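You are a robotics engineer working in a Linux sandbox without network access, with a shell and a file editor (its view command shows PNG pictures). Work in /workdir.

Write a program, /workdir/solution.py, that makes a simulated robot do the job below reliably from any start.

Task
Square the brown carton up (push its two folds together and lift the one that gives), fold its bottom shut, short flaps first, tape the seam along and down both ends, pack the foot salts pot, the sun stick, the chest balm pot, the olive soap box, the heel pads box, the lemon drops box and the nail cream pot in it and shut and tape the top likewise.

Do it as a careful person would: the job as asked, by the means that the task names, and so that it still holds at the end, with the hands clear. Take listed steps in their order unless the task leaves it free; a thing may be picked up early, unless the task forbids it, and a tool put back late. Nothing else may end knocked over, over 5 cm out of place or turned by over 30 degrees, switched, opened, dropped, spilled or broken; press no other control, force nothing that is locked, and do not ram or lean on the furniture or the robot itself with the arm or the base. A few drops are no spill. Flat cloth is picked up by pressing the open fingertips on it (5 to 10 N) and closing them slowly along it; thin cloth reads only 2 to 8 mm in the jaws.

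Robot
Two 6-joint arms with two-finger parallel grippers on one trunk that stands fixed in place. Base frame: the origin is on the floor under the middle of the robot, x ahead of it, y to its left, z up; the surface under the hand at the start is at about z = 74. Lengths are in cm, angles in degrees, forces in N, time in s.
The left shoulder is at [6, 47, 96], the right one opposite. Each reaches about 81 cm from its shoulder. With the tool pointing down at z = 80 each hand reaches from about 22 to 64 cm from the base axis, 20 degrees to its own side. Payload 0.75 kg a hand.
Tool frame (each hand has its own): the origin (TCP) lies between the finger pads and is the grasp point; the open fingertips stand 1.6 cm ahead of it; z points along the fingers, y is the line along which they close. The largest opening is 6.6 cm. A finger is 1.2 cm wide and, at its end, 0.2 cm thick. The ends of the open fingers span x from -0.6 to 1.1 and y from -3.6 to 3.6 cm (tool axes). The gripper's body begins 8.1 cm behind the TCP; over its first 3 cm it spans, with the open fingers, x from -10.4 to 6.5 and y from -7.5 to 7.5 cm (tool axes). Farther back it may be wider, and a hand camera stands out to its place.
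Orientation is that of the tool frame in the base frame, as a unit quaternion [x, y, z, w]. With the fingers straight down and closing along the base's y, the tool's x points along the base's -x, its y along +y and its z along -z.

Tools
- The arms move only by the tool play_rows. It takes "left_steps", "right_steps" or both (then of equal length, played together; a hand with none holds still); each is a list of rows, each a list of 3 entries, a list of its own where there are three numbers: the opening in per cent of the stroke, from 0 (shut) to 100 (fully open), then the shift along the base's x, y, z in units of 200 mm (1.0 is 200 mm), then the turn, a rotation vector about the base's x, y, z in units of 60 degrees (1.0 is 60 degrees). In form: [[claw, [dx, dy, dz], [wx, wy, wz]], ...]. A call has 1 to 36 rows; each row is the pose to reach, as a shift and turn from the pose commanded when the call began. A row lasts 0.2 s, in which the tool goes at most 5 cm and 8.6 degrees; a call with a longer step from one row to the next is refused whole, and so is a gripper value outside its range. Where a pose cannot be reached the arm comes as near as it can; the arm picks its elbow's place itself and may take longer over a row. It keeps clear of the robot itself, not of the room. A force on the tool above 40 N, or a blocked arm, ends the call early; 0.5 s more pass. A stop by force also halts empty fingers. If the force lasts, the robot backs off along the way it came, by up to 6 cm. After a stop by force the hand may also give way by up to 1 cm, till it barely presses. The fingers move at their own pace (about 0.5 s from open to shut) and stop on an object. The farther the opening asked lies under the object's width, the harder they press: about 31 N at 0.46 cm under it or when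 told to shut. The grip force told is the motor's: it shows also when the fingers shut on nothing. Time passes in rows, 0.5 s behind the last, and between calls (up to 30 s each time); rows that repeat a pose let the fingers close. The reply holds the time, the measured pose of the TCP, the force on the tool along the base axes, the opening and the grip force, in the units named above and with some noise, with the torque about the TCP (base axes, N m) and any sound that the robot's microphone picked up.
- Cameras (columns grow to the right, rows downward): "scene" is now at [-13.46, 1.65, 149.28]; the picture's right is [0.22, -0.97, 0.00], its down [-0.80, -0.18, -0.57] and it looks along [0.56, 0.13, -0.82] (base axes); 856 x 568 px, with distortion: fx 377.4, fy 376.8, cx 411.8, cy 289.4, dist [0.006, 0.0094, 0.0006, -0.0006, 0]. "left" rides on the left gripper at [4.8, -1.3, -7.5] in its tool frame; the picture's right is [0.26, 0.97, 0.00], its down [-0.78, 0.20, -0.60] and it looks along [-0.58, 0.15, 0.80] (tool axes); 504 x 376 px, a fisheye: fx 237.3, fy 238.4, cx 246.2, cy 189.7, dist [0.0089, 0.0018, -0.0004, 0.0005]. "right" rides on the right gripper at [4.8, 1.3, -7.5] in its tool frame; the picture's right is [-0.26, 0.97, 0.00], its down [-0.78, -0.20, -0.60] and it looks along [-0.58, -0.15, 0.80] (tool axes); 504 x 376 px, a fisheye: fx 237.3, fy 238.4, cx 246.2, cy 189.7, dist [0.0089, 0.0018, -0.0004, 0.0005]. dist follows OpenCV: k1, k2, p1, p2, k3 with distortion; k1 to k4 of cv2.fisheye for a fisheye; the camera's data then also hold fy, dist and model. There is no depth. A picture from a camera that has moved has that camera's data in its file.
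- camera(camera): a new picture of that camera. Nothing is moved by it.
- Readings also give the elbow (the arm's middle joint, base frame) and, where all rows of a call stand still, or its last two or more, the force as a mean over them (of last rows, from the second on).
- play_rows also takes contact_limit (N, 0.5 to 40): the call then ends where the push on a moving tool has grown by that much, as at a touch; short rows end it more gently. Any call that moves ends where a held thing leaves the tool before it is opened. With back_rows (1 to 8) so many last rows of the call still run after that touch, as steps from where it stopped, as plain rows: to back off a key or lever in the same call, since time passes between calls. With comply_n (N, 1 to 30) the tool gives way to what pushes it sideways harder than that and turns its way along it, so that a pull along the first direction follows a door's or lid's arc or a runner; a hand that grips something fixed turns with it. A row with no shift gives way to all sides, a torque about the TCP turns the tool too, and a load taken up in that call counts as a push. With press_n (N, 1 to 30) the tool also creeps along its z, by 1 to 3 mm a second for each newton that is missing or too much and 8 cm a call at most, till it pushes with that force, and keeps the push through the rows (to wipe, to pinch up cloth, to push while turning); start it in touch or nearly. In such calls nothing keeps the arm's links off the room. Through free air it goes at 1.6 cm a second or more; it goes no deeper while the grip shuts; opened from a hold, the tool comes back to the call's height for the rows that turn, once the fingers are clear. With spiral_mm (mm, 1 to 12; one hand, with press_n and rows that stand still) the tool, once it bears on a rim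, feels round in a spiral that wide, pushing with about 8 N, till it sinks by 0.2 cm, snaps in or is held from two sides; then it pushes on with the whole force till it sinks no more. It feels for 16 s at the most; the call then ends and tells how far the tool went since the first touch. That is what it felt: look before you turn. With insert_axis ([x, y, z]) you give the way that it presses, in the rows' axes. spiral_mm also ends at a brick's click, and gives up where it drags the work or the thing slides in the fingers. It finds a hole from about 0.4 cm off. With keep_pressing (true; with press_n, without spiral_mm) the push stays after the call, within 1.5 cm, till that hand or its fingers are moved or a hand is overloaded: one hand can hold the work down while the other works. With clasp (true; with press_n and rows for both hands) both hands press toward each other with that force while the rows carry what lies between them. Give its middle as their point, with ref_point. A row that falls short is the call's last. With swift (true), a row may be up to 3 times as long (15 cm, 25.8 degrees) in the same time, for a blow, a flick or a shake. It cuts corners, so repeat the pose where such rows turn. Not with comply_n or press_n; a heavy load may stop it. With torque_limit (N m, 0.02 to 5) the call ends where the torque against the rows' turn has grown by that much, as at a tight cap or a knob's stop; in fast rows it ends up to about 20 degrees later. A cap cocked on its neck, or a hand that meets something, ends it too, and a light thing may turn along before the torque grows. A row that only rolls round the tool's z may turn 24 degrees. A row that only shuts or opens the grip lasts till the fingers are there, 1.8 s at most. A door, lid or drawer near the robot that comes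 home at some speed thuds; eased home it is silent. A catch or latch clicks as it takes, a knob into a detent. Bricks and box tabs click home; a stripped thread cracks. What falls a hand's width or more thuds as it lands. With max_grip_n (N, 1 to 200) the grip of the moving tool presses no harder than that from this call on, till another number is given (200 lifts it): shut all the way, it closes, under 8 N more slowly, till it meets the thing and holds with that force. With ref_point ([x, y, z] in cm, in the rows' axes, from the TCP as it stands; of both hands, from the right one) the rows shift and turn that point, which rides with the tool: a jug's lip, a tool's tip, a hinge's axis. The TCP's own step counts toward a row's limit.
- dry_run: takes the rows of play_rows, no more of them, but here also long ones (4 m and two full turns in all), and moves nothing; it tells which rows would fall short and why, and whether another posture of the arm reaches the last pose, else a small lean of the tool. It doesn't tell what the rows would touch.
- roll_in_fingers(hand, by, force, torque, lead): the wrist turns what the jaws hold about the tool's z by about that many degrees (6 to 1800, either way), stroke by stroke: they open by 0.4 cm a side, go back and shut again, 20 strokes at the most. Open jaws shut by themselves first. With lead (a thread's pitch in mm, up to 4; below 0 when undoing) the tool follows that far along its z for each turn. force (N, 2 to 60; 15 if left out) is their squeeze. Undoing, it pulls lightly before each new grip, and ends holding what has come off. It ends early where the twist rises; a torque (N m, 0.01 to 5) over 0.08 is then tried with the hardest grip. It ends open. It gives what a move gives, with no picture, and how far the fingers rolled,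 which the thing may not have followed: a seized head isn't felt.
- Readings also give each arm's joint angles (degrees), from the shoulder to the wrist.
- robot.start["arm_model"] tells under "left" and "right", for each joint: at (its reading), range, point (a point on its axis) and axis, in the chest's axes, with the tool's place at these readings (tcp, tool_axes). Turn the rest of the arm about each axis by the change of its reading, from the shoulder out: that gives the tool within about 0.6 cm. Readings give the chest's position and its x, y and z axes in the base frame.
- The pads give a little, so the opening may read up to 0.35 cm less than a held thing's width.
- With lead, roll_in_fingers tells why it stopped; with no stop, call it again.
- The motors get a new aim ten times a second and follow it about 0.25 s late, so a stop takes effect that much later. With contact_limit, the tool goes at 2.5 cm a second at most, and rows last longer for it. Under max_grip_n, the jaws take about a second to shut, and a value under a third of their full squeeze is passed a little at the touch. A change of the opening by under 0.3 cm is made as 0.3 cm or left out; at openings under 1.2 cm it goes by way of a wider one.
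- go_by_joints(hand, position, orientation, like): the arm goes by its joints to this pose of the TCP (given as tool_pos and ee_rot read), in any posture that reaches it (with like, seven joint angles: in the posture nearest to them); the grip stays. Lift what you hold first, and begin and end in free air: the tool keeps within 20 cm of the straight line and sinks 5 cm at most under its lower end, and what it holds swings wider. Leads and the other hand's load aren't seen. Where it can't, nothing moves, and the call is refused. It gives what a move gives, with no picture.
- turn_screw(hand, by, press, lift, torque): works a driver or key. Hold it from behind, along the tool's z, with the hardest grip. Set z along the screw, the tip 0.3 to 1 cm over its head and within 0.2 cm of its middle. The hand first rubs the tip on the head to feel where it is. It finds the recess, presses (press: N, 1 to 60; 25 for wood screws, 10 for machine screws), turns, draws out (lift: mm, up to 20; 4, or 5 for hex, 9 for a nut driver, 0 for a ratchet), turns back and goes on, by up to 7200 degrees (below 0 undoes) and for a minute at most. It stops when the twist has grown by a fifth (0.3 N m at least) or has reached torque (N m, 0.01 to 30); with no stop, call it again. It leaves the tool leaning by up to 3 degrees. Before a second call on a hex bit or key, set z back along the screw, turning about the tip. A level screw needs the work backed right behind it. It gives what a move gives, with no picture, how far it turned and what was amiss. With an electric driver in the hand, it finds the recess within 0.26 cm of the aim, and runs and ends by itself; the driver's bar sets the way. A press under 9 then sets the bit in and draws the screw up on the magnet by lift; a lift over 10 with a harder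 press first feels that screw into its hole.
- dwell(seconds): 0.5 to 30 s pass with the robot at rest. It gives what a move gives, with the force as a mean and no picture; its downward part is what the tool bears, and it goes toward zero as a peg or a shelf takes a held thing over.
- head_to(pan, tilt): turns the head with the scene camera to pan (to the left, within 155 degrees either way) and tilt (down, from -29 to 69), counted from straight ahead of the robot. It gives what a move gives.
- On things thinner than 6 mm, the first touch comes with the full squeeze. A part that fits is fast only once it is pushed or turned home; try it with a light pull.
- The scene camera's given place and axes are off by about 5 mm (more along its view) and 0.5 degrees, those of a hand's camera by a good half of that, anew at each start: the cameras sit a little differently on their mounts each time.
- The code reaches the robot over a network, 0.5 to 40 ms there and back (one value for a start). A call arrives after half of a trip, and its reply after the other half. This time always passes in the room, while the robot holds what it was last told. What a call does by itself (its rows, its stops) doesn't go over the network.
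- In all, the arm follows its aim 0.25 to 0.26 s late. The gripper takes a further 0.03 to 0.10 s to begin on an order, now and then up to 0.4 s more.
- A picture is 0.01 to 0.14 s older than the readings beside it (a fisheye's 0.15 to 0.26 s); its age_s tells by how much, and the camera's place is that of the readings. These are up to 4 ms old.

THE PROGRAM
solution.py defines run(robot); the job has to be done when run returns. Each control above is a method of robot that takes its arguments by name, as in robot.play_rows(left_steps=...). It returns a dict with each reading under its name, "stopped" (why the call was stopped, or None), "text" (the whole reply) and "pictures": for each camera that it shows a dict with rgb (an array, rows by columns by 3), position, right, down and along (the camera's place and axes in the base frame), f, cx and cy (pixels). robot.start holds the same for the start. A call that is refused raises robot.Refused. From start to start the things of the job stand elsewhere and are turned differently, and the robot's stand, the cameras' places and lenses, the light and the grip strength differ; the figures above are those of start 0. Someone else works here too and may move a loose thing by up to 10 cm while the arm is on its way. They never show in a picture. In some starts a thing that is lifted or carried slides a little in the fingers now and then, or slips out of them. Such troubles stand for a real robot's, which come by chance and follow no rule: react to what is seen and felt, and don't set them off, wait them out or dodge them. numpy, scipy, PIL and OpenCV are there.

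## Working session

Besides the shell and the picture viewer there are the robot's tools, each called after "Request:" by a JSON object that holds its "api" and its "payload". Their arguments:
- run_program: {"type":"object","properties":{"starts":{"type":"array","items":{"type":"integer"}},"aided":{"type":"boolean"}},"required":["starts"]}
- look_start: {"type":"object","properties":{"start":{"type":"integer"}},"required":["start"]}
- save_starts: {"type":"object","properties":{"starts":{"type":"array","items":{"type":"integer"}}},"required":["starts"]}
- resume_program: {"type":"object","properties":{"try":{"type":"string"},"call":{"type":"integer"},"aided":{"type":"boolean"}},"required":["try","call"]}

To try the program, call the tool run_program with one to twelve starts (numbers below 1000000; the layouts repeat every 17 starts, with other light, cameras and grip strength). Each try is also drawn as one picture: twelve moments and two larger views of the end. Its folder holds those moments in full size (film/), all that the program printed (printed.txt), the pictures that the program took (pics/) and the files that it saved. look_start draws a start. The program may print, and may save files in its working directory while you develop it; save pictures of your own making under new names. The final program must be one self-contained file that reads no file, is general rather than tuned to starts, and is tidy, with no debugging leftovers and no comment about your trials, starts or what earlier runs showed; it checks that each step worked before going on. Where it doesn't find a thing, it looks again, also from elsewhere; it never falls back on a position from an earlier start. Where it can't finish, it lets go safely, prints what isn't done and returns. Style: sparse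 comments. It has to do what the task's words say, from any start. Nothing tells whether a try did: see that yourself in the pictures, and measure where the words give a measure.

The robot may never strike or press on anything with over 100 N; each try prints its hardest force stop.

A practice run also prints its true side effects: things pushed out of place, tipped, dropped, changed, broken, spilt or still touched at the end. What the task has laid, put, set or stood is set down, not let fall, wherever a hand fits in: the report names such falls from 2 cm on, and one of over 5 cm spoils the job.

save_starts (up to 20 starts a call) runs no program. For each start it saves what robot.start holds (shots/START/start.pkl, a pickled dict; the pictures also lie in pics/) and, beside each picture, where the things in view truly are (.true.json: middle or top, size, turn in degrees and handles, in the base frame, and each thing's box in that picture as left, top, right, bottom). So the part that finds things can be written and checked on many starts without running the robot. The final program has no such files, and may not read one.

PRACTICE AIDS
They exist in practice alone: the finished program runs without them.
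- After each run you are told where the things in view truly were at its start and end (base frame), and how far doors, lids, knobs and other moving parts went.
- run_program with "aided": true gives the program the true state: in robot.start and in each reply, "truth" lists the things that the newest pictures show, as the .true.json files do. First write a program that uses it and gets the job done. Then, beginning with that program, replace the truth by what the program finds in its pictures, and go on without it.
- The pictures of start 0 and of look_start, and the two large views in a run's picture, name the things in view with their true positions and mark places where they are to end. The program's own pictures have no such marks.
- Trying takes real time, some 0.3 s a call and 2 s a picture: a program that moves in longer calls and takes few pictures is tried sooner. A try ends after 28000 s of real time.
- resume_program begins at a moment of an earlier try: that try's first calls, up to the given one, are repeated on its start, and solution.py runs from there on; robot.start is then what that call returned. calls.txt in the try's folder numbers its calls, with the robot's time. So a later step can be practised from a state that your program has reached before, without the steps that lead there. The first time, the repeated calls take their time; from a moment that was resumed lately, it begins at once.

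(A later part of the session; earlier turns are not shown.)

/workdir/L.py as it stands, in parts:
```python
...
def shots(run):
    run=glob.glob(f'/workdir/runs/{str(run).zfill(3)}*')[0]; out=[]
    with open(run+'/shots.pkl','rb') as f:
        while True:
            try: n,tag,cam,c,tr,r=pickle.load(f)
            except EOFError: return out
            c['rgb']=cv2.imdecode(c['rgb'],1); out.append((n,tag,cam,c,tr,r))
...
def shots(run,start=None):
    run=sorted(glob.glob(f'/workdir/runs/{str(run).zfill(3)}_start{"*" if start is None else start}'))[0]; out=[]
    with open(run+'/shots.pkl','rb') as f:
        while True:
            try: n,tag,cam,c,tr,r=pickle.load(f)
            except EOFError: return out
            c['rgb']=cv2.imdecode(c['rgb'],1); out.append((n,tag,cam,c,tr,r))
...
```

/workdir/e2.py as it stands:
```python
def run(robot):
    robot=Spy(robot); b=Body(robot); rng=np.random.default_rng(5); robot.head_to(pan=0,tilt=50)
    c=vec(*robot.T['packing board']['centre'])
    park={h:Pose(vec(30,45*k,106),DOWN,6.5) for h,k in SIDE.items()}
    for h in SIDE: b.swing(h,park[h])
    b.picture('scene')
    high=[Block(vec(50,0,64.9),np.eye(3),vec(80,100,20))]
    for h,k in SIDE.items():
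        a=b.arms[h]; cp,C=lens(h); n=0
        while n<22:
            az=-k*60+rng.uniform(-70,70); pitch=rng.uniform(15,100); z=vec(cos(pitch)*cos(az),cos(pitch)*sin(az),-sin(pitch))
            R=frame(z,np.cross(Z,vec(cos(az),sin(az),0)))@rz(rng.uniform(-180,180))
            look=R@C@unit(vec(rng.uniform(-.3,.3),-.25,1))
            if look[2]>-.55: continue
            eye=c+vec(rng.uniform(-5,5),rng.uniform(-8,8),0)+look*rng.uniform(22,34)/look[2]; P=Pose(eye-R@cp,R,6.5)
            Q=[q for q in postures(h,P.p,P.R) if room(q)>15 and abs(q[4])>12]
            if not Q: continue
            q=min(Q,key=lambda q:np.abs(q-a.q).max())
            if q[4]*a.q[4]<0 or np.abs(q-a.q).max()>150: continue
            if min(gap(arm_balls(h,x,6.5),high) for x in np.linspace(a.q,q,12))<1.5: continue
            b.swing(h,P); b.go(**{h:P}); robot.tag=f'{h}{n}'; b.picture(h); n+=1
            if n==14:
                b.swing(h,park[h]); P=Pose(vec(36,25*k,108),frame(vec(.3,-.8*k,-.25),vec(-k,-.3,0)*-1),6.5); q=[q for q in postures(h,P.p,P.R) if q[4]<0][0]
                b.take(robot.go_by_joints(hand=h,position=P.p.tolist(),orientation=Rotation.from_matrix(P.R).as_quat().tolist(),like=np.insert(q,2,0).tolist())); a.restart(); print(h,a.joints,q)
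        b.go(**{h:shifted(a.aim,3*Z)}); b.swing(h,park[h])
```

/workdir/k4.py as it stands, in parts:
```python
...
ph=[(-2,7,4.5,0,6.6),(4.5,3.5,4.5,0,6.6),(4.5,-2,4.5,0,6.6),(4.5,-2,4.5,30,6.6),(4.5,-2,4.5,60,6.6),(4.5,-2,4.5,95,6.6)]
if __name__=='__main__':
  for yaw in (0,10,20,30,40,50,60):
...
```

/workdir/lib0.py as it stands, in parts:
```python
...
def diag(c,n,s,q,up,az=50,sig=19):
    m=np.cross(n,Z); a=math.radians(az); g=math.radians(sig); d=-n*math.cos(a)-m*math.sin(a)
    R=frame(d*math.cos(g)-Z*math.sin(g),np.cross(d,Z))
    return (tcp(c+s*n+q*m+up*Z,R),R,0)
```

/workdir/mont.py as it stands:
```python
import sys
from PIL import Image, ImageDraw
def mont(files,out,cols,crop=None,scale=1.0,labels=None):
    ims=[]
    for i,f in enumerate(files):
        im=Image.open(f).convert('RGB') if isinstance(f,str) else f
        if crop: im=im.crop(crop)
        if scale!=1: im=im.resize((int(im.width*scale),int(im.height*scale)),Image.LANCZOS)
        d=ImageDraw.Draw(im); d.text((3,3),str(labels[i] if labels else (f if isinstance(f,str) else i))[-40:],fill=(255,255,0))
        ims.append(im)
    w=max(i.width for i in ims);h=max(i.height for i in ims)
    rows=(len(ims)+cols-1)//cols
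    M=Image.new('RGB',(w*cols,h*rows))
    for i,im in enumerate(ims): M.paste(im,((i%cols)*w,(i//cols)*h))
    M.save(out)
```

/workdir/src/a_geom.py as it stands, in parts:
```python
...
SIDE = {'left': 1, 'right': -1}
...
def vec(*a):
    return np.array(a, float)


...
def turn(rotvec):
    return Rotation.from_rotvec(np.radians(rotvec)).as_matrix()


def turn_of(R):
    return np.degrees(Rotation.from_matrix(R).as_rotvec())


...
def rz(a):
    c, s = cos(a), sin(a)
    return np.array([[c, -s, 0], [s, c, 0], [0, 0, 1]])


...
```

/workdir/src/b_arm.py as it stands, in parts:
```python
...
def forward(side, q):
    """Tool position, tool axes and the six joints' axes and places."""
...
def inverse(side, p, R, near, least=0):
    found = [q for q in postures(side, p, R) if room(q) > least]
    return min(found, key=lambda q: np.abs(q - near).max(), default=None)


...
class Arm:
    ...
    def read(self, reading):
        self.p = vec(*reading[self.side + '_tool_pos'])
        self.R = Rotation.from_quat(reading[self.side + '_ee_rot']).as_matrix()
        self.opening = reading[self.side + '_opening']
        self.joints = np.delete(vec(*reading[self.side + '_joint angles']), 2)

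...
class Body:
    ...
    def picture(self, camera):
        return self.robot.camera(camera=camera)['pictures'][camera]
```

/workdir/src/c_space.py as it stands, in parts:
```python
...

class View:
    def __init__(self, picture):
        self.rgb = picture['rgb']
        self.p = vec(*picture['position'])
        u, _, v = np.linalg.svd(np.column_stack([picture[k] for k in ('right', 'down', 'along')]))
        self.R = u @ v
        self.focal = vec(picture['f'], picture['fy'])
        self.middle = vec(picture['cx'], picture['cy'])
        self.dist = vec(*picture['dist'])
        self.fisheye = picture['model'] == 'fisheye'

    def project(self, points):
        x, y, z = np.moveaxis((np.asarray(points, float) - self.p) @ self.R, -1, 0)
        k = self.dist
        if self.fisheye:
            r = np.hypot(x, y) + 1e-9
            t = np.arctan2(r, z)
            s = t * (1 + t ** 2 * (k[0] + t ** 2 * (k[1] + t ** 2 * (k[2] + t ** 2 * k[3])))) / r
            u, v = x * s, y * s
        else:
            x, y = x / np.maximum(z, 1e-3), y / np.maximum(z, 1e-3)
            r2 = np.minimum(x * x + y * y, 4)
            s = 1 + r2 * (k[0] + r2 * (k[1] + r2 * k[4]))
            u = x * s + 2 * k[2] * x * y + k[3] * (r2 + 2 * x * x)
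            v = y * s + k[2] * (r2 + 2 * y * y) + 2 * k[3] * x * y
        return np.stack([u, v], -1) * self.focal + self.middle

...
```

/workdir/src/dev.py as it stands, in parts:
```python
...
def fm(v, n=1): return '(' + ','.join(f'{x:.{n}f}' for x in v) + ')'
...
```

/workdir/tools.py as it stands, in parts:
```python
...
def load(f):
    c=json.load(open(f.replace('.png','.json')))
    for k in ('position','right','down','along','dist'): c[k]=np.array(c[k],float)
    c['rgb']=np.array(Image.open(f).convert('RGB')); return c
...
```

View /workdir/v/a.png

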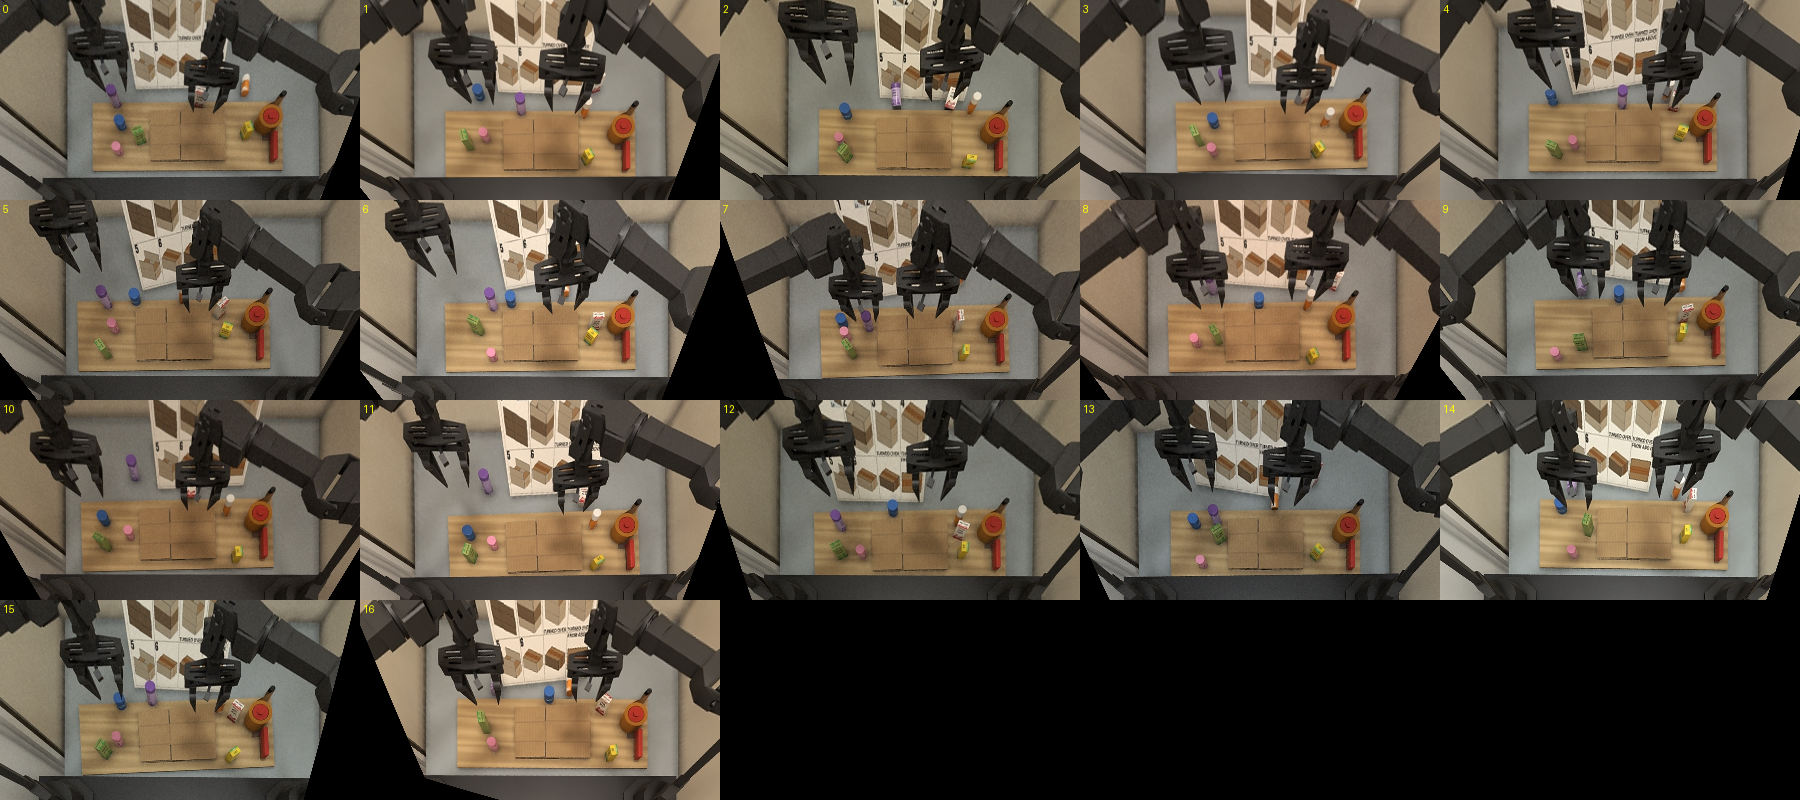

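```bash
cd /workdir && cat > src/d_fit.py <<'E'


# ---------------------------------------------------------------- fitting edges to pictures

STEP, LINE, EITHER = 0, 1, 2
Edges = namedtuple('Edges', 'a b kind')


def edges(lines, piece=3.0):
    """Cuts lines (start, end, kind) into pieces; their number must not depend on what is fitted."""
    parts = []
    for a, b, kind, length in lines:
        t = np.linspace(0, 1, max(1, round(length / piece)) + 1)[:, None]
        points = a + (b - a) * t
        parts.append((points[:-1], points[1:], np.full(len(t) - 1, kind)))
    return Edges(*map(np.concatenate, zip(*parts)))


def responses(view, a, b, normal, kind, reach):
    """For each piece, how much the picture looks like its edge at each pixel's offset."""
    offsets = np.arange(-reach - 3, reach + 3.1, .5)
    along = a[:, None] + (b - a)[:, None] * np.linspace(.08, .92, 8)[:, None]
    grid = (along[:, :, None] + normal[:, None, None] * offsets[:, None]).astype(np.float32).reshape(-1, len(offsets), 2)
    shape = len(a), 8, len(offsets)
    seen = cv2.remap(view.clear, grid, None, cv2.INTER_NEAREST).reshape(shape).astype(np.float32)
    tone = cv2.remap(view.tone, grid, None, cv2.INTER_LINEAR).reshape(*shape, 3)
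    seen = (seen[:, :, :-12] * seen[:, :, 12:])[..., None]
    step = ((tone[:, :, 9:-3] - tone[:, :, 3:-9]) * seen).mean(1)
    light = tone[..., 0]
    line = (np.minimum(light[:, :, :-12], light[:, :, 12:]) - light[:, :, 6:-6]) * seen[..., 0]
    step, line = np.linalg.norm(step, axis=2), np.maximum(line.mean(1), 0) * 2
    strength = np.choose(kind[:, None], [step, line, np.maximum(step, 1.5 * line)])
    near = cv2.dilate(strength, np.ones((1, 11), np.uint8)) + 1e-4
    return (strength / near) ** 3 * near / (near + .08)


def fit(model, views, guess, spread, reach=(24, 8, 4)):
    """The numbers, near a guess, with which the model's edges lie best on the pictures, and each piece's score."""
    rng = np.random.default_rng(0)
    guess, spread = np.asarray(guess, float), np.asarray(spread, float)
    x, count = guess.copy(), len(guess)
    for stage, limit in enumerate(reach):
        slopes, tables = [], []
        nudged = [model(x + spread * e * .05) for e in np.eye(count)]
        for i, (view, (pieces, shown)) in enumerate(zip(views, model(x))):
            a, b = view.project(pieces.a), view.project(pieces.b)
            length = np.linalg.norm(b - a, axis=1)
            normal = (b - a)[:, ::-1] * (1, -1) / (length[:, None] + 1e-6)
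            middle = view.project((pieces.a + pieces.b) / 2)
            bow = (middle - (a + b) / 2) * 2 / 3
            slopes.append(np.column_stack([((view.project((m[i][0].a + m[i][0].b) / 2) - middle) * normal).sum(1) / .05
                                           for m in nudged]))
            weight = shown * np.clip(length / 8, 0, 1) * (((pieces.a - view.p) @ view.R[:, 2]) > 2)
            tables.append(responses(view, a + bow, b + bow, normal, pieces.kind, limit) * weight[:, None])
        slopes, table = np.vstack(slopes), np.vstack(tables).astype(np.float32)
        used = table.max(1) > 0
        J, T = slopes[used], np.pad(table[used], ((0, 0), (1, 1)))
        start = (x - guess) / spread
        cover = np.linalg.inv(np.eye(count) + J.T @ J / max(1, len(J)) / (limit / 2.5) ** 2)
        crowd = rng.multivariate_normal(np.zeros(count), cover, 3000 if stage == 0 else 400)
        crowd[0] = 0
        for blur in np.geomspace(limit / 6, .4, 7):
            soft = cv2.GaussianBlur(T, (0, 1), 2 * blur) * (1 + blur) ** .5
            for _ in range(2):
                at = np.clip(np.rint(2 * (crowd @ J.T + limit) + 1), 0, T.shape[1] - 1).astype(int)
                score = soft[np.arange(len(J)), at].sum(1) - .5 * ((crowd + start) ** 2).sum(1)
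                best = crowd[np.argsort(-score)[:40]]
                local = np.linalg.inv(np.eye(count) * 4 + J.T @ J / max(1, len(J)) / blur ** 2 * count)
                crowd = np.vstack([best, best[(40 * rng.random(400) ** 2).astype(int)]
                                   + rng.multivariate_normal(np.zeros(count), local, 400)])
        x = x + best[:5].mean(0) * spread
    at = np.clip(np.rint(2 * (slopes @ best[:5].mean(0) + limit)), 1, table.shape[1] - 2).astype(int)
    return x, np.max([table[np.arange(len(table)), at + i] for i in (-1, 0, 1)], 0)
E
python - <<'E'
import re
s=open('/workdir/src/c_space.py').read()
s=s.replace("""        self.fisheye = picture['model'] == 'fisheye'
""","""        self.fisheye = picture['model'] == 'fisheye'
        level = np.log(cv2.GaussianBlur(self.rgb.astype(np.float32), (0, 0), .7) + 12)
        red, green, blue = np.moveaxis(level, -1, 0)
        self.tone = np.dstack([level.mean(2), 2 * (red - green), 1.5 * (green - blue)])
        dark = self.rgb.max(2) < .36 * np.percentile(self.rgb.max(2), 90)
        self.clear = 1 - cv2.dilate(cv2.morphologyEx(dark.astype(np.uint8), cv2.MORPH_OPEN, disc(5)), disc(3))
""")
s=s.replace("""class View:""","""def disc(radius):
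    return cv2.getStructuringElement(cv2.MORPH_ELLIPSE, (2 * radius + 1,) * 2)


class View:""")
open('/workdir/src/c_space.py','w').write(s)
E
cat > c1.py <<'E'
from L import *
import time,sys
def flat_lines():
    L=[]
    def ln(a,b,k): a=vec(*a); b=vec(*b); L.append((a,b,k,np.linalg.norm(a-b)))
    for s in (1,-1):
        ln((17*s,-47,74.9),(17*s,47,74.9),STEP); ln((-17,47*s,74.9),(17,47*s,74.9),STEP)
        ln((5.8*s,3.5,76.1),(12.3*s,3.5,76.1),LINE)
        ln((5.05*s,4,76.1),(5.05*s,18,75.4),LINE); ln((5.3*s,3,76.15),(5.3*s,-18,75.95),LINE)
        ln((12.6*s,4,76.1),(12.6*s,18,75.4),EITHER); ln((12.9*s,3,76.15),(12.9*s,-18,75.95),EITHER)
    ln((-12.5,18.5,75.4),(12.5,18.5,75.4),EITHER); ln((-12.5,-18.5,75.95),(12.5,-18.5,75.95),EITHER)
    return edges(L)
E0=flat_lines()
def board(T):
    T={t['name']:t for t in T}; t=T['packing board']; return vec(*t['centre'][:2],0), t['yaw']+90
def camfit(v,c,yaw,x0=np.zeros(6),spread=(1,1,1,3,3,3),reach=(30,10,4)):
    W=lambda P:c+P@rz(yaw).T
    A,B=W(E0.a),W(E0.b)
    def model(x):
        R=turn(x[3:]); f=lambda P:v.p+(P-v.p-x[:3])@R
        return [(Edges(f(A),f(B),E0.kind),np.ones(len(A)))]
    x,s=fit(model,[v],x0,spread,reach)
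    return x,s,model(x)[0][0]
def draw(v,E,s=None,scale=1):
    im=cv2.resize(v.rgb,None,fx=scale,fy=scale,interpolation=cv2.INTER_CUBIC)
    for i,(a,b) in enumerate(zip(v.project(E.a),v.project(E.b))):
        if ((E.a[i]-v.p)@v.R[:,2])<2: continue
        m=((a+b)/2+.5)*scale-.5; cv2.circle(im,tuple(int(x*4) for x in m),5,(0,255,0) if s is None or s[i]>.25 else (255,0,255),-1,cv2.LINE_AA,2)
    return Image.fromarray(im)
if __name__=='__main__':
    S=shots(62,3); c,yaw=vec(40.8,-6.1,0),1.7; ims=[]
    for s in S[1:13]:
        v=View(s[3]); t=time.time(); x,sc,E=camfit(v,c,yaw); print(s[1],x,sc.sum(),time.time()-t); ims.append(draw(v,E,sc))
    mont(ims,'v/a.png',4)
E
python c1.py; cat shots/3/pics/*scene.true.json | head -c 1500
```

```text
left0 [-0.63 -0.21  0.6   0.29  0.64  8.96] 65.034615 0.04212760925292969
left1 [-0.    0.07  0.54 -1.89  4.67  7.37] 47.306725 0.03685164451599121
left2 [-0.04  0.91  0.84 -4.96  5.61  4.68] 59.470833 0.04118466377258301
left3 [-1.04  0.11  0.86  0.78  1.45  8.86] 59.88163 0.0403900146484375
left4 [-0.78  0.63  0.15 -3.52  0.39  8.58] 56.602184 0.03982281684875488
left5 [-0.77  1.32  0.56  2.26  4.18  7.49] 54.756927 0.03798842430114746
left6 [-0.83  0.32  0.67 -0.38  2.05  8.93] 58.081825 0.037522315979003906
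left7 [ 0.04 -0.28  1.07 -1.09  2.68  8.41] 45.478516 0.03507256507873535
left8 [-0.4  -0.05  0.95  1.18  2.52  8.7 ] 74.79466 0.043328285217285156
left9 [ 0.34  0.69  0.64 -2.55  7.53  3.84] 61.53887 0.04142165184020996
left10 [-0.01  0.2   0.55 -0.65  5.96  6.07] 48.47059 0.03870105743408203
left11 [ 0.01  0.67  0.86 -4.17  7.75  1.89] 71.67099 0.04316592216491699
{"time_s": 0.0, "things": [{"name": "foot salts pot", "centre": [63.8, 16.5, 77.7], "size": [4.6, 4.6, 7.5], "yaw": -75.0, "tilt": 0, "foot_top_z": [74.0, 81.5], "box": [350, 210, 367, 235]}, {"name": "brown carton inside", "top": [36.1, 1.3, 82.7], "size": [20.8, 13.8], "yaw": -88.0}, {"name": "sun stick", "centre": [45.9, -31.3, 78.8], "size": [3.6, 3.6, 7.8], "yaw": -70.0, "tilt": 0, "foot_top_z": [74.9, 82.7], "box": [512, 252, 531, 279]}, {"name": "chest balm pot", "centre": [45.6, 22.1, 77.0], "size": [5.0, 5.0, 4.2], "yaw": -33.0, "tilt": 0, "foot_top_z": [74.9, 79.1], "box": [323, 258, 343, 280]}, {"name": "olive soap box", "centre": [37.2, 29.0, 78.6], "size": [5.0, 3.0, 7.5], "yaw": -160.0, "tilt": 0, "foot_top_z": [74.9, 82.4], "box": [290, 272, 312, 306]}, {"name": "heel pads box", "centre": [58.2, -21.8, 78.4], "size": [5.0, 2.8, 7.0], "yaw": 118.0, "tilt": 0, "foot_top_z": [74.9, 81.9], "box": [473, 223, 490, 249]}, {"name": "lemon drops box", "centre": [31.8, -27.7, 77.9], "size": [4.5, 3.2, 6.0], "yaw": 34.0, "tilt": 0, "foot_top_z": [74.9, 80.9], "box": [504, 294, 531, 324]}, {"name": "nail cream pot", "centre": [31.4, 22.3, 77.4], "size": [4.2, 4.2, 5.0], "yaw": 12.0, "tilt": 0, "foot_top_z": [74.9, 79.9], "box": [314, 299, 334, 322]}, {"name": "brown carton back bottom flap", "centre": [32.2, -13.8, 76.0], "handles": [[29.3, -17.5, 76.0]], "moves": "turns", "axis": [0.03, -1.0, 0.0], "pivot":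 [36.0, -13.7, 76.0], "now": 0.0, "shut_open": [90.0, 0.0], "box":
```

View /workdir/v/a.png

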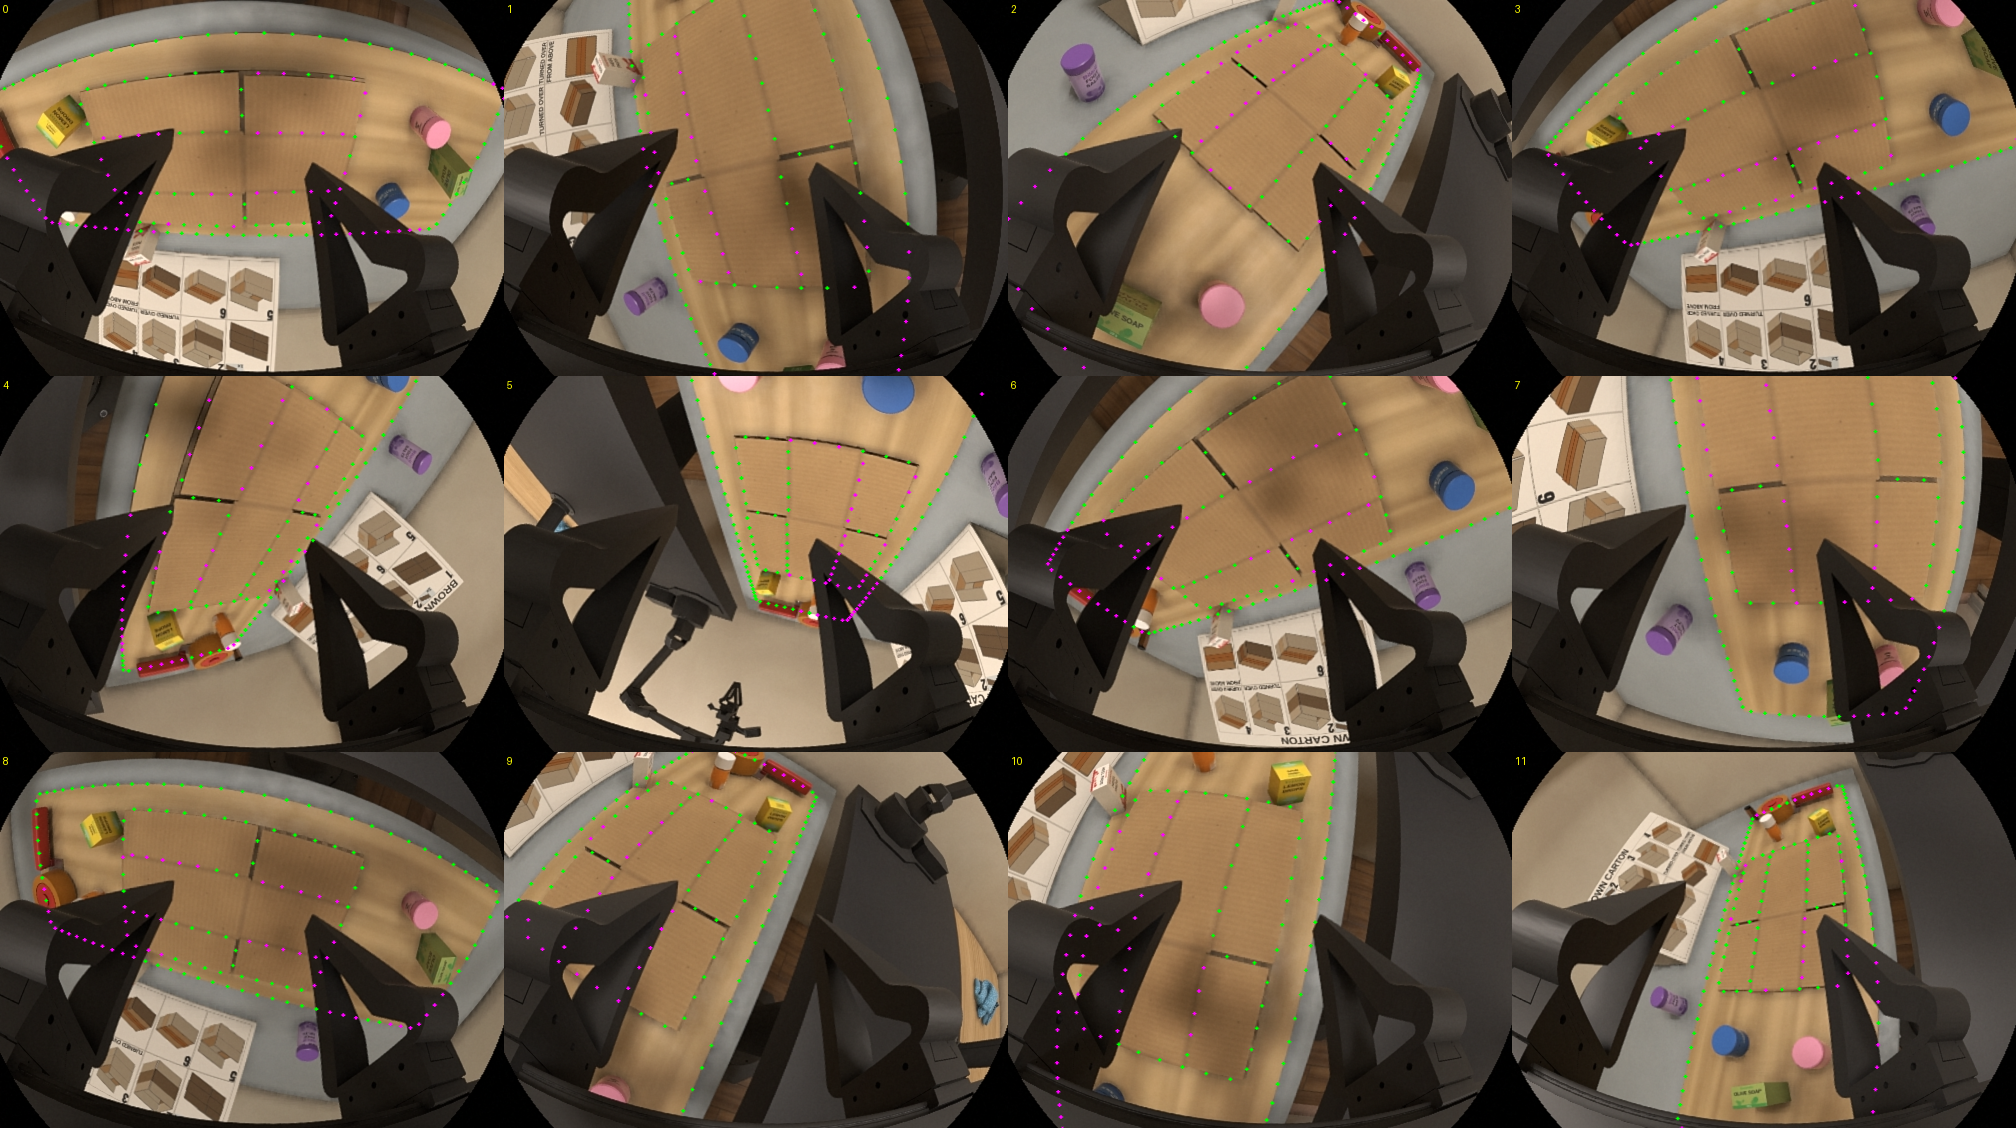

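```bash
cd /workdir && cat > c2.py <<'E'
from c1 import *
from scipy.optimize import least_squares
def centre(st):
    import json
    T={}
    for f in glob.glob(f'shots/{st}/pics/*.true.json'):
        for t in json.load(open(f))['things']: T[t['name']]=t
    for s in shots(62,st):
        for t in s[4] or []: T[t['name']]=t
    return vec(*T['packing board']['centre'][:2],0),T['packing board']['yaw']+90
out={}
for st in (3,5,8):
    c,yaw=centre(st); S=shots(62,st); D=[]
    for s in S[1:]:
        h=s[2]; v=View(s[3]); r=s[5]; p=vec(*r[h+'_tool_pos']); R=Rotation.from_quat(r[h+'_ee_rot']).as_matrix()
        best=None
        for roll in (-8,0,8):
            x0=np.r_[0,0,0,R[:,2]*roll]; x,sc,E=camfit(v,c,yaw,x0,(1,1,1,3,3,3))
            if best is None or sc.sum()>best[1].sum(): best=(x,sc)
        x,sc=best; x,sc,_=camfit(v,c,yaw,x,(1,1,1,3,3,3),(5,3))
        j=np.delete(vec(*r[h+'_joint angles']),2); q=inverse(h,p,R,j,-20)
        D.append(dict(h=h,q=q,j=j,p=p,R=R,cp=v.p,cR=v.R,tp=v.p+x[:3],tR=turn(x[3:])@v.R,score=sc.sum()))
    v=View(S[0][3]); x,sc,_=camfit(v,c,yaw,np.zeros(6),(.6,.6,.6,.6,.6,.6),(10,4)); print(st,c,yaw,'scene',x,sc.sum())
    out[st]=D
pickle.dump(out,open('cal62.pkl','wb'))
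E
python c2.py; cat > c3.py <<'E'
from L import *
from scipy.optimize import least_squares
out=pickle.load(open('cal62.pkl','rb'))
def pred(d,x):
    p0,R0=forward(d['h'],d['q'])[:2]; p,R=forward(d['h'],d['q']+x[:6])[:2]
    cp=R0.T@(d['cp']-p0); C=R0.T@d['cR']
    return p+R@(cp+x[6:9]),R@turn(x[9:12])@C
def res(x,D):
    r=[]
    for d in D:
        p,R=pred(d,x); r.append(np.r_[(d['tp']-p)/.2,turn_of(d['tR']@R.T)/.4])
    return np.r_[np.ravel(r),x[:6]/5,x[6:9]/.3,x[9:12]/.3]
if __name__=='__main__':
  for st,DD in out.items():
    for h in SIDE:
        D=[d for d in DD if d['h']==h and d['score']>35]
        s=least_squares(res,np.zeros(12),args=(D,),loss='soft_l1'); r=s.fun[:-12].reshape(-1,6)*vec(.2,.2,.2,.4,.4,.4)
        print(st,h,len(D),s.x,'rms',np.sqrt((r**2).mean(0)))
        if st==3:
            for d,e in zip(D,r): print('   ',fm(d['q'],0),fm(e,2),int(d['score']))
E
python c3.py
```

```text
3 [40.8 -6.1  0. ] 2.0 scene [-0.6  -0.25  0.07 -0.45  0.36  0.44] 100.22713
5 [41.5  3.   0. ] 1.0 scene [ 0.02 -0.2  -0.4  -0.07  0.2   0.04] 104.94069
8 [41.2 -1.3  0. ] 1.0 scene [-1.1  -0.2   1.18 -0.08 -0.07 -0.15] 101.811516
3 left 22 [-0.31 -0.44  0.32  0.31  1.14  8.84  0.63  0.06 -0.51 -0.16 -0.14 -0.02] rms [0.37 0.2  0.19 0.25 0.53 0.19]
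    (68,36,58,-5,81,46) (0.09,-0.15,-0.00,0.18,0.08,-0.02) 64
    (64,24,96,-9,23,118) (-0.29,-0.06,-0.42,0.02,-0.62,-0.03) 47
    (36,2,134,112,19,48) (-0.46,0.20,-0.03,-0.11,-0.58,0.12) 60
    (57,37,50,4,86,11) (-0.41,-0.26,-0.08,0.18,-0.56,0.17) 60
    (79,22,94,-34,59,6) (-0.04,-0.32,-0.14,0.27,-0.21,0.28) 56
    (26,16,90,30,82,-96) (-0.21,0.19,0.05,-0.25,-0.28,0.22) 54
    (61,24,82,-3,62,6) (0.00,-0.19,-0.00,0.11,0.00,0.20) 57
    (51,47,44,-0,71,110) (-0.19,-0.09,0.17,-0.19,-0.15,-0.05) 45
    (60,30,60,9,81,47) (0.22,-0.03,0.11,-0.19,0.29,0.22) 74
    (51,3,129,106,24,58) (-0.25,-0.02,-0.07,0.02,-0.29,0.07) 61
    (60,22,94,28,25,120) (-0.56,-0.17,-0.29,0.13,-0.79,0.03) 48
    (39,-27,152,118,31,-7) (0.13,0.02,-0.05,0.01,0.15,0.02) 71
    (51,48,41,24,66,43) (-0.35,-0.09,-0.07,-0.05,-0.42,0.08) 43
    (49,7,105,9,42,-55) (-0.40,0.25,-0.14,-0.19,-0.66,0.14) 51
    (75,-8,146,25,-20,60) (0.22,-0.26,-0.21,0.37,0.04,0.30) 67
    (91,35,90,100,-72,75) (-0.05,-0.37,-0.26,0.39,-0.08,0.13) 65
    (49,1,136,-2,-21,142) (-0.04,-0.03,0.02,0.18,-0.03,0.13) 65
    (23,32,73,-150,-82,139) (0.01,0.21,0.36,0.10,-0.09,0.30) 55
    (34,27,79,-151,-69,72) (0.02,0.38,0.01,-0.64,0.01,0.53) 52
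    (37,9,114,-128,-26,-9) (0.08,0.14,0.40,0.16,-0.01,0.14) 51
    (40,42,60,-149,-74,-104) (1.14,0.19,-0.04,-0.47,1.59,-0.10) 41
    (43,43,49,-158,-81,-74) (-0.62,-0.05,0.23,-0.13,-0.97,0.12) 46
3 right 22 [ 0.37 -0.64  0.71 -0.87 -0.47 -0.37  0.57  0.34 -0.65  0.03 -0.2  -0.02] rms [0.37 0.19 0.24 0.2  0.63 0.16]
    (9,30,67,29,96,-107) (0.10,-0.10,-0.01,0.08,0.09,0.01) 55
    (49,14,92,6,61,30) (-0.19,0.26,-0.04,-0.14,-0.39,-0.17) 49
    (47,35,71,8,79,51) (-0.49,-0.04,-0.29,0.35,-0.87,0.16) 39
    (54,52,39,4,80,138) (-0.46,-0.06,-0.26,0.15,-0.72,-0.06) 46
    (81,-27,136,-33,27,126) (-0.04,0.10,-0.26,0.13,-0.34,0.17) 72
    (72,11,105,-22,39,155) (-0.32,0.11,-0.73,-0.01,-0.89,0.00) 58
    (58,19,75,6,82,29) (-0.07,0.40,-0.02,-0.21,-0.10,-0.11) 68
    (11,-9,118,43,77,-14) (-0.13,-0.18,0.04,0.20,-0.52,-0.01) 67
    (39,22,91,32,51,105) (-0.61,-0.02,-0.14,0.05,-1.06,0.02) 37
    (59,3,119,-45,49,-0) (-0.03,0.28,0.04,-0.12,-0.02,-0.31) 51
    (55,39,49,-8,88,146) (-0.59,0.06,-0.14,0.12,-0.92,-0.01) 46
    (37,32,70,15,67,115) (1.05,0.09,-0.42,-0.17,1.44,-0.04) 47
    (2,-36,160,79,30,127) (-0.24,-0.24,0.10,0.21,-0.55,-0.13) 54
    (35,14,106,53,34,154) (-0.27,-0.21,-0.05,0.22,-0.43,-0.12) 56
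    (15,24,82,-153,-72,50) (0.03,-0.14,0.00,0.15,0.11,-0.14) 50
    (26,42,53,-151,-85,11) (0.04,-0.24,-0.23,0.28,0.17,-0.16) 56
    (27,17,104,-127,-37,-22) (-0.21,-0.18,0.07,0.07,-0.35,-0.09) 57
    (25,-12,135,-152,-23,99) (0.00,0.12,0.22,-0.05,0.02,-0.39) 45
    (-11,-47,136,-151,-83,112) (-0.00,0.02,0.29,0.17,-0.17,-0.21) 68
    (18,-17,127,-151,-63,139) (-0.14,0.01,0.21,-0.03,-0.26,-0.25) 59
    (-16,-1,115,-144,-86,109) (-0.46,-0.26,-0.12,0.45,-1.03,-0.10) 62
    (30,11,97,-160,-48,7) (-0.29,-0.29,0.08,0.27,-0.36,-0.13) 62
5 left 22 [-0.45 -1.66  1.69  1.93 -1.21  0.83 -0.04 -0.04  0.5   0.28 -0.02 -0.  ] rms [0.44 0.37 0.33 0.45 0.71 0.31]
5 right 22 [-0.13 -0.56  0.26 -0.21  0.76 -3.1  -0.1  -0.04  0.29 -0.13 -0.18 -0.01] rms [0.31 0.26 0.15 0.31 0.47 0.23]
8 left 21 [ 0.24 -1.12  0.82  1.23 -1.38  1.78 -0.04  0.14 -0.34  0.1  -0.3  -0.01] rms [0.27 0.38 0.3  0.37 0.55 0.23]
8 right 22 [ 0.36 -1.01  1.06  0.4  -1.74  0.99  0.05  0.3   0.09 -0.03 -0.06 -0.02] rms [0.48 0.29 0.34 0.4  0.79 0.22]
```

```bash
cd /workdir && cat > src/d_fit.py <<'E'


# ---------------------------------------------------------------- fitting edges to pictures

STEP, LINE, EITHER = 0, 1, 2
Edges = namedtuple('Edges', 'points kind')
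Sketch = namedtuple('Sketch', 'view pixels kind shown')


def edges(lines):
    """Cuts lines (start, end, kind, number of pieces) into pieces, each with its start, middle and end."""
    points = [np.add(a, np.subtract(b, a) * ((np.arange(n)[:, None] + (0, .5, 1)) / n)[..., None]) for a, b, _, n in lines]
    return Edges(np.concatenate(points), np.repeat([line[2] for line in lines], [line[3] for line in lines]))


def sketch(view, pieces, shown=1, eye=None):
    p, R = eye or (view.p, view.R)
    return Sketch(view, view.project(pieces.points, eye), pieces.kind, shown * ((pieces.points[:, 1] - p) @ R[:, 2] > 3))


def responses(drawn, reach):
    """For each piece, its normal, and how much the picture looks like its edge at each half pixel's offset."""
    a, middle, b = np.moveaxis(drawn.pixels, 1, 0)
    length = np.linalg.norm(b - a, axis=1)
    normal = (b - a)[:, ::-1] * (1, -1) / (length[:, None] + 1e-6)
    t = np.linspace(-.85, .85, 8)[:, None]
    along = middle[:, None] + (b - a)[:, None] * t / 2 + ((a + b) / 2 - middle)[:, None] * t ** 2
    offsets = np.arange(-reach - 3, reach + 3.1, .5)
    grid = (along[:, :, None] + normal[:, None, None] * offsets[:, None]).astype(np.float32).reshape(-1, len(offsets), 2)
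    seen = cv2.remap(drawn.view.clear, grid, None, cv2.INTER_NEAREST).reshape(len(a), 8, -1)
    tone = cv2.remap(drawn.view.tone, grid, None, cv2.INTER_LINEAR).reshape(len(a), 8, -1, 3)
    seen = seen[:, :, :-12] * seen[:, :, 12:]
    step = np.linalg.norm(((tone[:, :, 8:-4] - tone[:, :, 4:-8]) * seen[..., None]).mean(1), axis=2) * 1.3
    light = tone[..., 0]
    line = ((np.minimum(light[:, :, :-12], light[:, :, 12:]) - light[:, :, 6:-6]) * seen).mean(1).clip(0) * 2
    strength = np.choose(drawn.kind[:, None], [step, line, np.maximum(step, 1.5 * line)])
    near = cv2.dilate(strength, np.ones((1, 11), np.uint8)) + 1e-4
    weight = drawn.shown * np.clip(length / 8, 0, 1)
    return normal, (strength / near) ** 3 * near / (near + .08) * weight[:, None]


def linearised(model, x, spread, reach):
    drawn = model(x)
    normal, table = map(np.vstack, zip(*(responses(d, reach) for d in drawn)))
    middles = [np.vstack([d.pixels[:, 1] for d in sketches])
               for sketches in [drawn] + [model(x + .05 * step) for step in np.diag(spread)]]
    return ((np.array(middles[1:]) - middles[0]) * normal).sum(2).T / .05, table.astype(np.float32)


def search(model, guess, spread, reach=24):
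    """The numbers, near a guess, with which the model's edges lie best on the pictures, and each piece's score."""
    rng = np.random.default_rng(0)
    guess, spread = np.asarray(guess, float), np.asarray(spread, float)
    x, one = guess, np.eye(len(guess))
    for limit, size in ((reach, 3000), (7, 400)):
        J, table = linearised(model, x, spread, limit)
        used = table.max(1) > 0
        if not used.any():
            break
        J, table = J[used], np.pad(table[used], ((0, 0), (1, 1)))
        stiffness = J.T @ J / len(J)
        crowd = rng.multivariate_normal(0 * x, np.linalg.inv(one + stiffness / (limit / 2.5) ** 2), size)
        for blur in np.repeat(np.geomspace(limit / 6, .6, 5), 2):
            soft = cv2.GaussianBlur(table, (0, 1), 2 * blur) * (1 + blur) ** .5
            at = np.clip(np.rint(2 * (crowd @ J.T + limit) + 1), 0, table.shape[1] - 1).astype(int)
            score = soft[np.arange(len(J)), at].sum(1) - .5 * ((crowd + (x - guess) / spread) ** 2).sum(1)
            best = crowd[np.argsort(-score)[:40]]
            jitter = rng.multivariate_normal(0 * x, np.linalg.inv(4 * one + stiffness / blur ** 2 * len(x)), 400)
            crowd = np.vstack([best, best[(40 * rng.random(400) ** 2).astype(int)] + jitter])
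        x = x + best[:5].mean(0) * spread
    return refine(model, x, guess, spread)


def refine(model, x, guess, spread, rounds=3):
    offsets = np.arange(-4, 4.1, .5)
    for _ in range(rounds):
        J, table = linearised(model, x, spread, 4)
        near = table * np.exp(-offsets ** 2 / 18)
        peak = near.argmax(1)
        around = table ** 2 * (np.abs(offsets - offsets[peak, None]) < 1.1)
        off = around @ offsets / (around.sum(1) + 1e-9)
        step = np.zeros(len(x))
        for _ in range(4):
            score = table[np.arange(len(table)), peak] / (1 + (off - J @ step) ** 2 / 2)
            step = np.linalg.solve(J.T * score @ J + np.eye(len(x)), J.T * score @ off - (x - guess) / spread)
        x = x + step * spread
    return x, score
E
python - <<'E'
s=open('/workdir/src/c_space.py').read()
s=s.replace("""    def project(self, points):
        x, y, z = np.moveaxis((np.asarray(points, float) - self.p) @ self.R, -1, 0)
""","""    def project(self, points, eye=None):
        p, R = eye or (self.p, self.R)
        x, y, z = np.moveaxis((np.asarray(points, float) - p) @ R, -1, 0)
""")
open('/workdir/src/c_space.py','w').write(s)
E
cat >> L.py <<'E'
def draw(d,s=None,scale=1):
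    im=cv2.resize(d.view.rgb,None,fx=scale,fy=scale,interpolation=cv2.INTER_CUBIC)
    for i,m in enumerate(d.pixels[:,1]):
        if not d.shown[i] or np.abs(m).max()>3000: continue
        m=(m+.5)*scale-.5; cv2.circle(im,tuple(int(x*4) for x in m),5,(0,255,0) if s is None or s[i]>.25 else (255,0,255),-1,cv2.LINE_AA,2)
    return Image.fromarray(im)
E
cat > c4.py <<'E'
from L import *
import c3
from scipy.optimize import least_squares
G0=vec(17,47,3.5,5.05,5.3,12.6,12.9,18.5,-18.5,75.4,76.1,75.95,0,0,0)
def flat_lines(g):
    bx,by,d,c1,c2,e1,e2,a,c,za,zd,zc,ox,oy,oyaw=g; L=[]; B=[]
    for s in (1,-1):
        B+=[((bx*s,-by,74.9),(bx*s,by,74.9),STEP,30),((-bx,by*s,74.9),(bx,by*s,74.9),STEP,11)]
        L+=[((5.8*s,d,zd-.2),(12.3*s,d,zd-.2),LINE,2),((c1*s,4,zd),(c1*s,18,za),LINE,4),((c2*s,3,zd),(c2*s,-18,zc),LINE,6),
            ((e1*s,4,zd),(e1*s,18,za),EITHER,4),((e2*s,3,zd),(e2*s,-18,zc),EITHER,6)]
    L+=[((-12.5,a,za),(12.5,a,za),EITHER,8),((-12.5,c,zc),(12.5,c,zc),EITHER,8)]
    E=edges(B+L); P=E.points; P[82:]=P[82:]@rz(oyaw).T+(ox,oy,0); return E
C0={3:vec(40.8,-6.1,1.7),5:vec(41.5,3,1),8:vec(41.2,-1.3,1)}
def setup(st):
    S=shots(62,st); D=c3.out[st]
    for s,d in zip(S[1:],D): d['v']=View(s[3])
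    x=[least_squares(c3.res,np.zeros(12),args=([d for d in D if d['h']==h and d['score']>35],),loss='soft_l1').x for h in SIDE]
    return [d for d in D if d['score']>35],np.r_[x[0],x[1],C0[st],G0]
SP=np.r_[np.tile(vec(3,3,3,3,3,6,.3,.3,.3,.3,.3,.3),2),1,1,1,np.full(15,.3)]
def mk(D):
    def model(x):
        E=flat_lines(x[27:]); E=E._replace(points=E.points@rz(x[26]).T+(x[24],x[25],0))
        return [sketch(d['v'],E,eye=c3.pred(d,x[:12] if d['h']=='left' else x[12:24])) for d in D]
    return model
if __name__=='__main__':
  R={}
  for st in (3,5,8):
    D,x0=setup(st); model=mk(D); g=np.r_[np.zeros(24),C0[st],G0]
    x,sc=refine(model,x0,g,SP,5); print(st,'L',x[:12],'\n  R',x[12:24],'\n  c',x[24:27],C0[st],'\n  g',x[27:],sc.sum()/len(D)); R[st]=x
    # per view correction
    E=flat_lines(x[27:]); E=E._replace(points=E.points@rz(x[26]).T+(x[24],x[25],0)); out=[]
    for d in D:
        p,Rr=c3.pred(d,x[:12] if d['h']=='left' else x[12:24])
        y,s=refine(lambda y:[sketch(d['v'],E,eye=(p+y[:3],turn(y[3:])@Rr))],np.zeros(6),np.zeros(6),vec(.3,.3,.3,.6,.6,.6)); out.append(y)
    print('  rms',np.sqrt((np.array(out)**2).mean(0)))
  pickle.dump(R,open('cal62b.pkl','wb'))
E
time python c4.py
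```

```text
3 L [-0.47 -0.33  0.36  0.52  1.18  8.94  0.6   0.11 -0.61 -0.18 -0.17 -0.04] 
  R [ 0.59 -0.21  0.25 -0.74 -0.48 -0.28  0.45  0.48 -0.58  0.18 -0.23 -0.03] 
  c [40.7  -5.85  2.2 ] [40.8 -6.1  1.7] 
  g [ 16.95  46.91   3.57   4.68   5.09  12.37  12.75  18.52 -18.43  75.6   76.21  76.03   0.01  -0.07   0.13] 53.28785848874732
  rms [0.08 0.11 0.05 0.12 0.13 0.09]
5 L [-0.65 -0.39  0.43  2.39 -1.13  0.58 -0.17 -0.04  0.13  0.09  0.1   0.01] 
  R [-0.33  0.07 -0.29 -0.08  0.8  -3.19 -0.29 -0.    0.09  0.   -0.12 -0.01] 
  c [41.63  2.75  0.94] [41.5  3.   1. ] 
  g [ 16.96  46.89   3.56   4.68   5.08  12.4   12.75  18.54 -18.37  75.56  76.24  76.09   0.02   0.01   0.08] 50.161589613486676
  rms [0.07 0.1  0.07 0.17 0.12 0.09]
8 L [-0.45 -0.34 -0.04  1.19 -1.12  1.54 -0.03 -0.09 -0.41 -0.12 -0.36  0.  ] 
  R [-0.12 -0.07 -0.12  0.5  -1.75  0.4  -0.01  0.37  0.08  0.16 -0.07 -0.03] 
  c [41.92 -1.28  1.18] [41.2 -1.3  1. ] 
  g [ 17.02  47.2    3.6    4.69   5.1   12.43  12.76  18.52 -18.39  75.65  76.3   76.09  -0.04  -0.02   0.1 ] 54.438593378660954
  rms [0.07 0.12 0.09 0.19 0.13 0.14]
real	0m13.501s
user	0m14.498s
sys	0m0.573s
```

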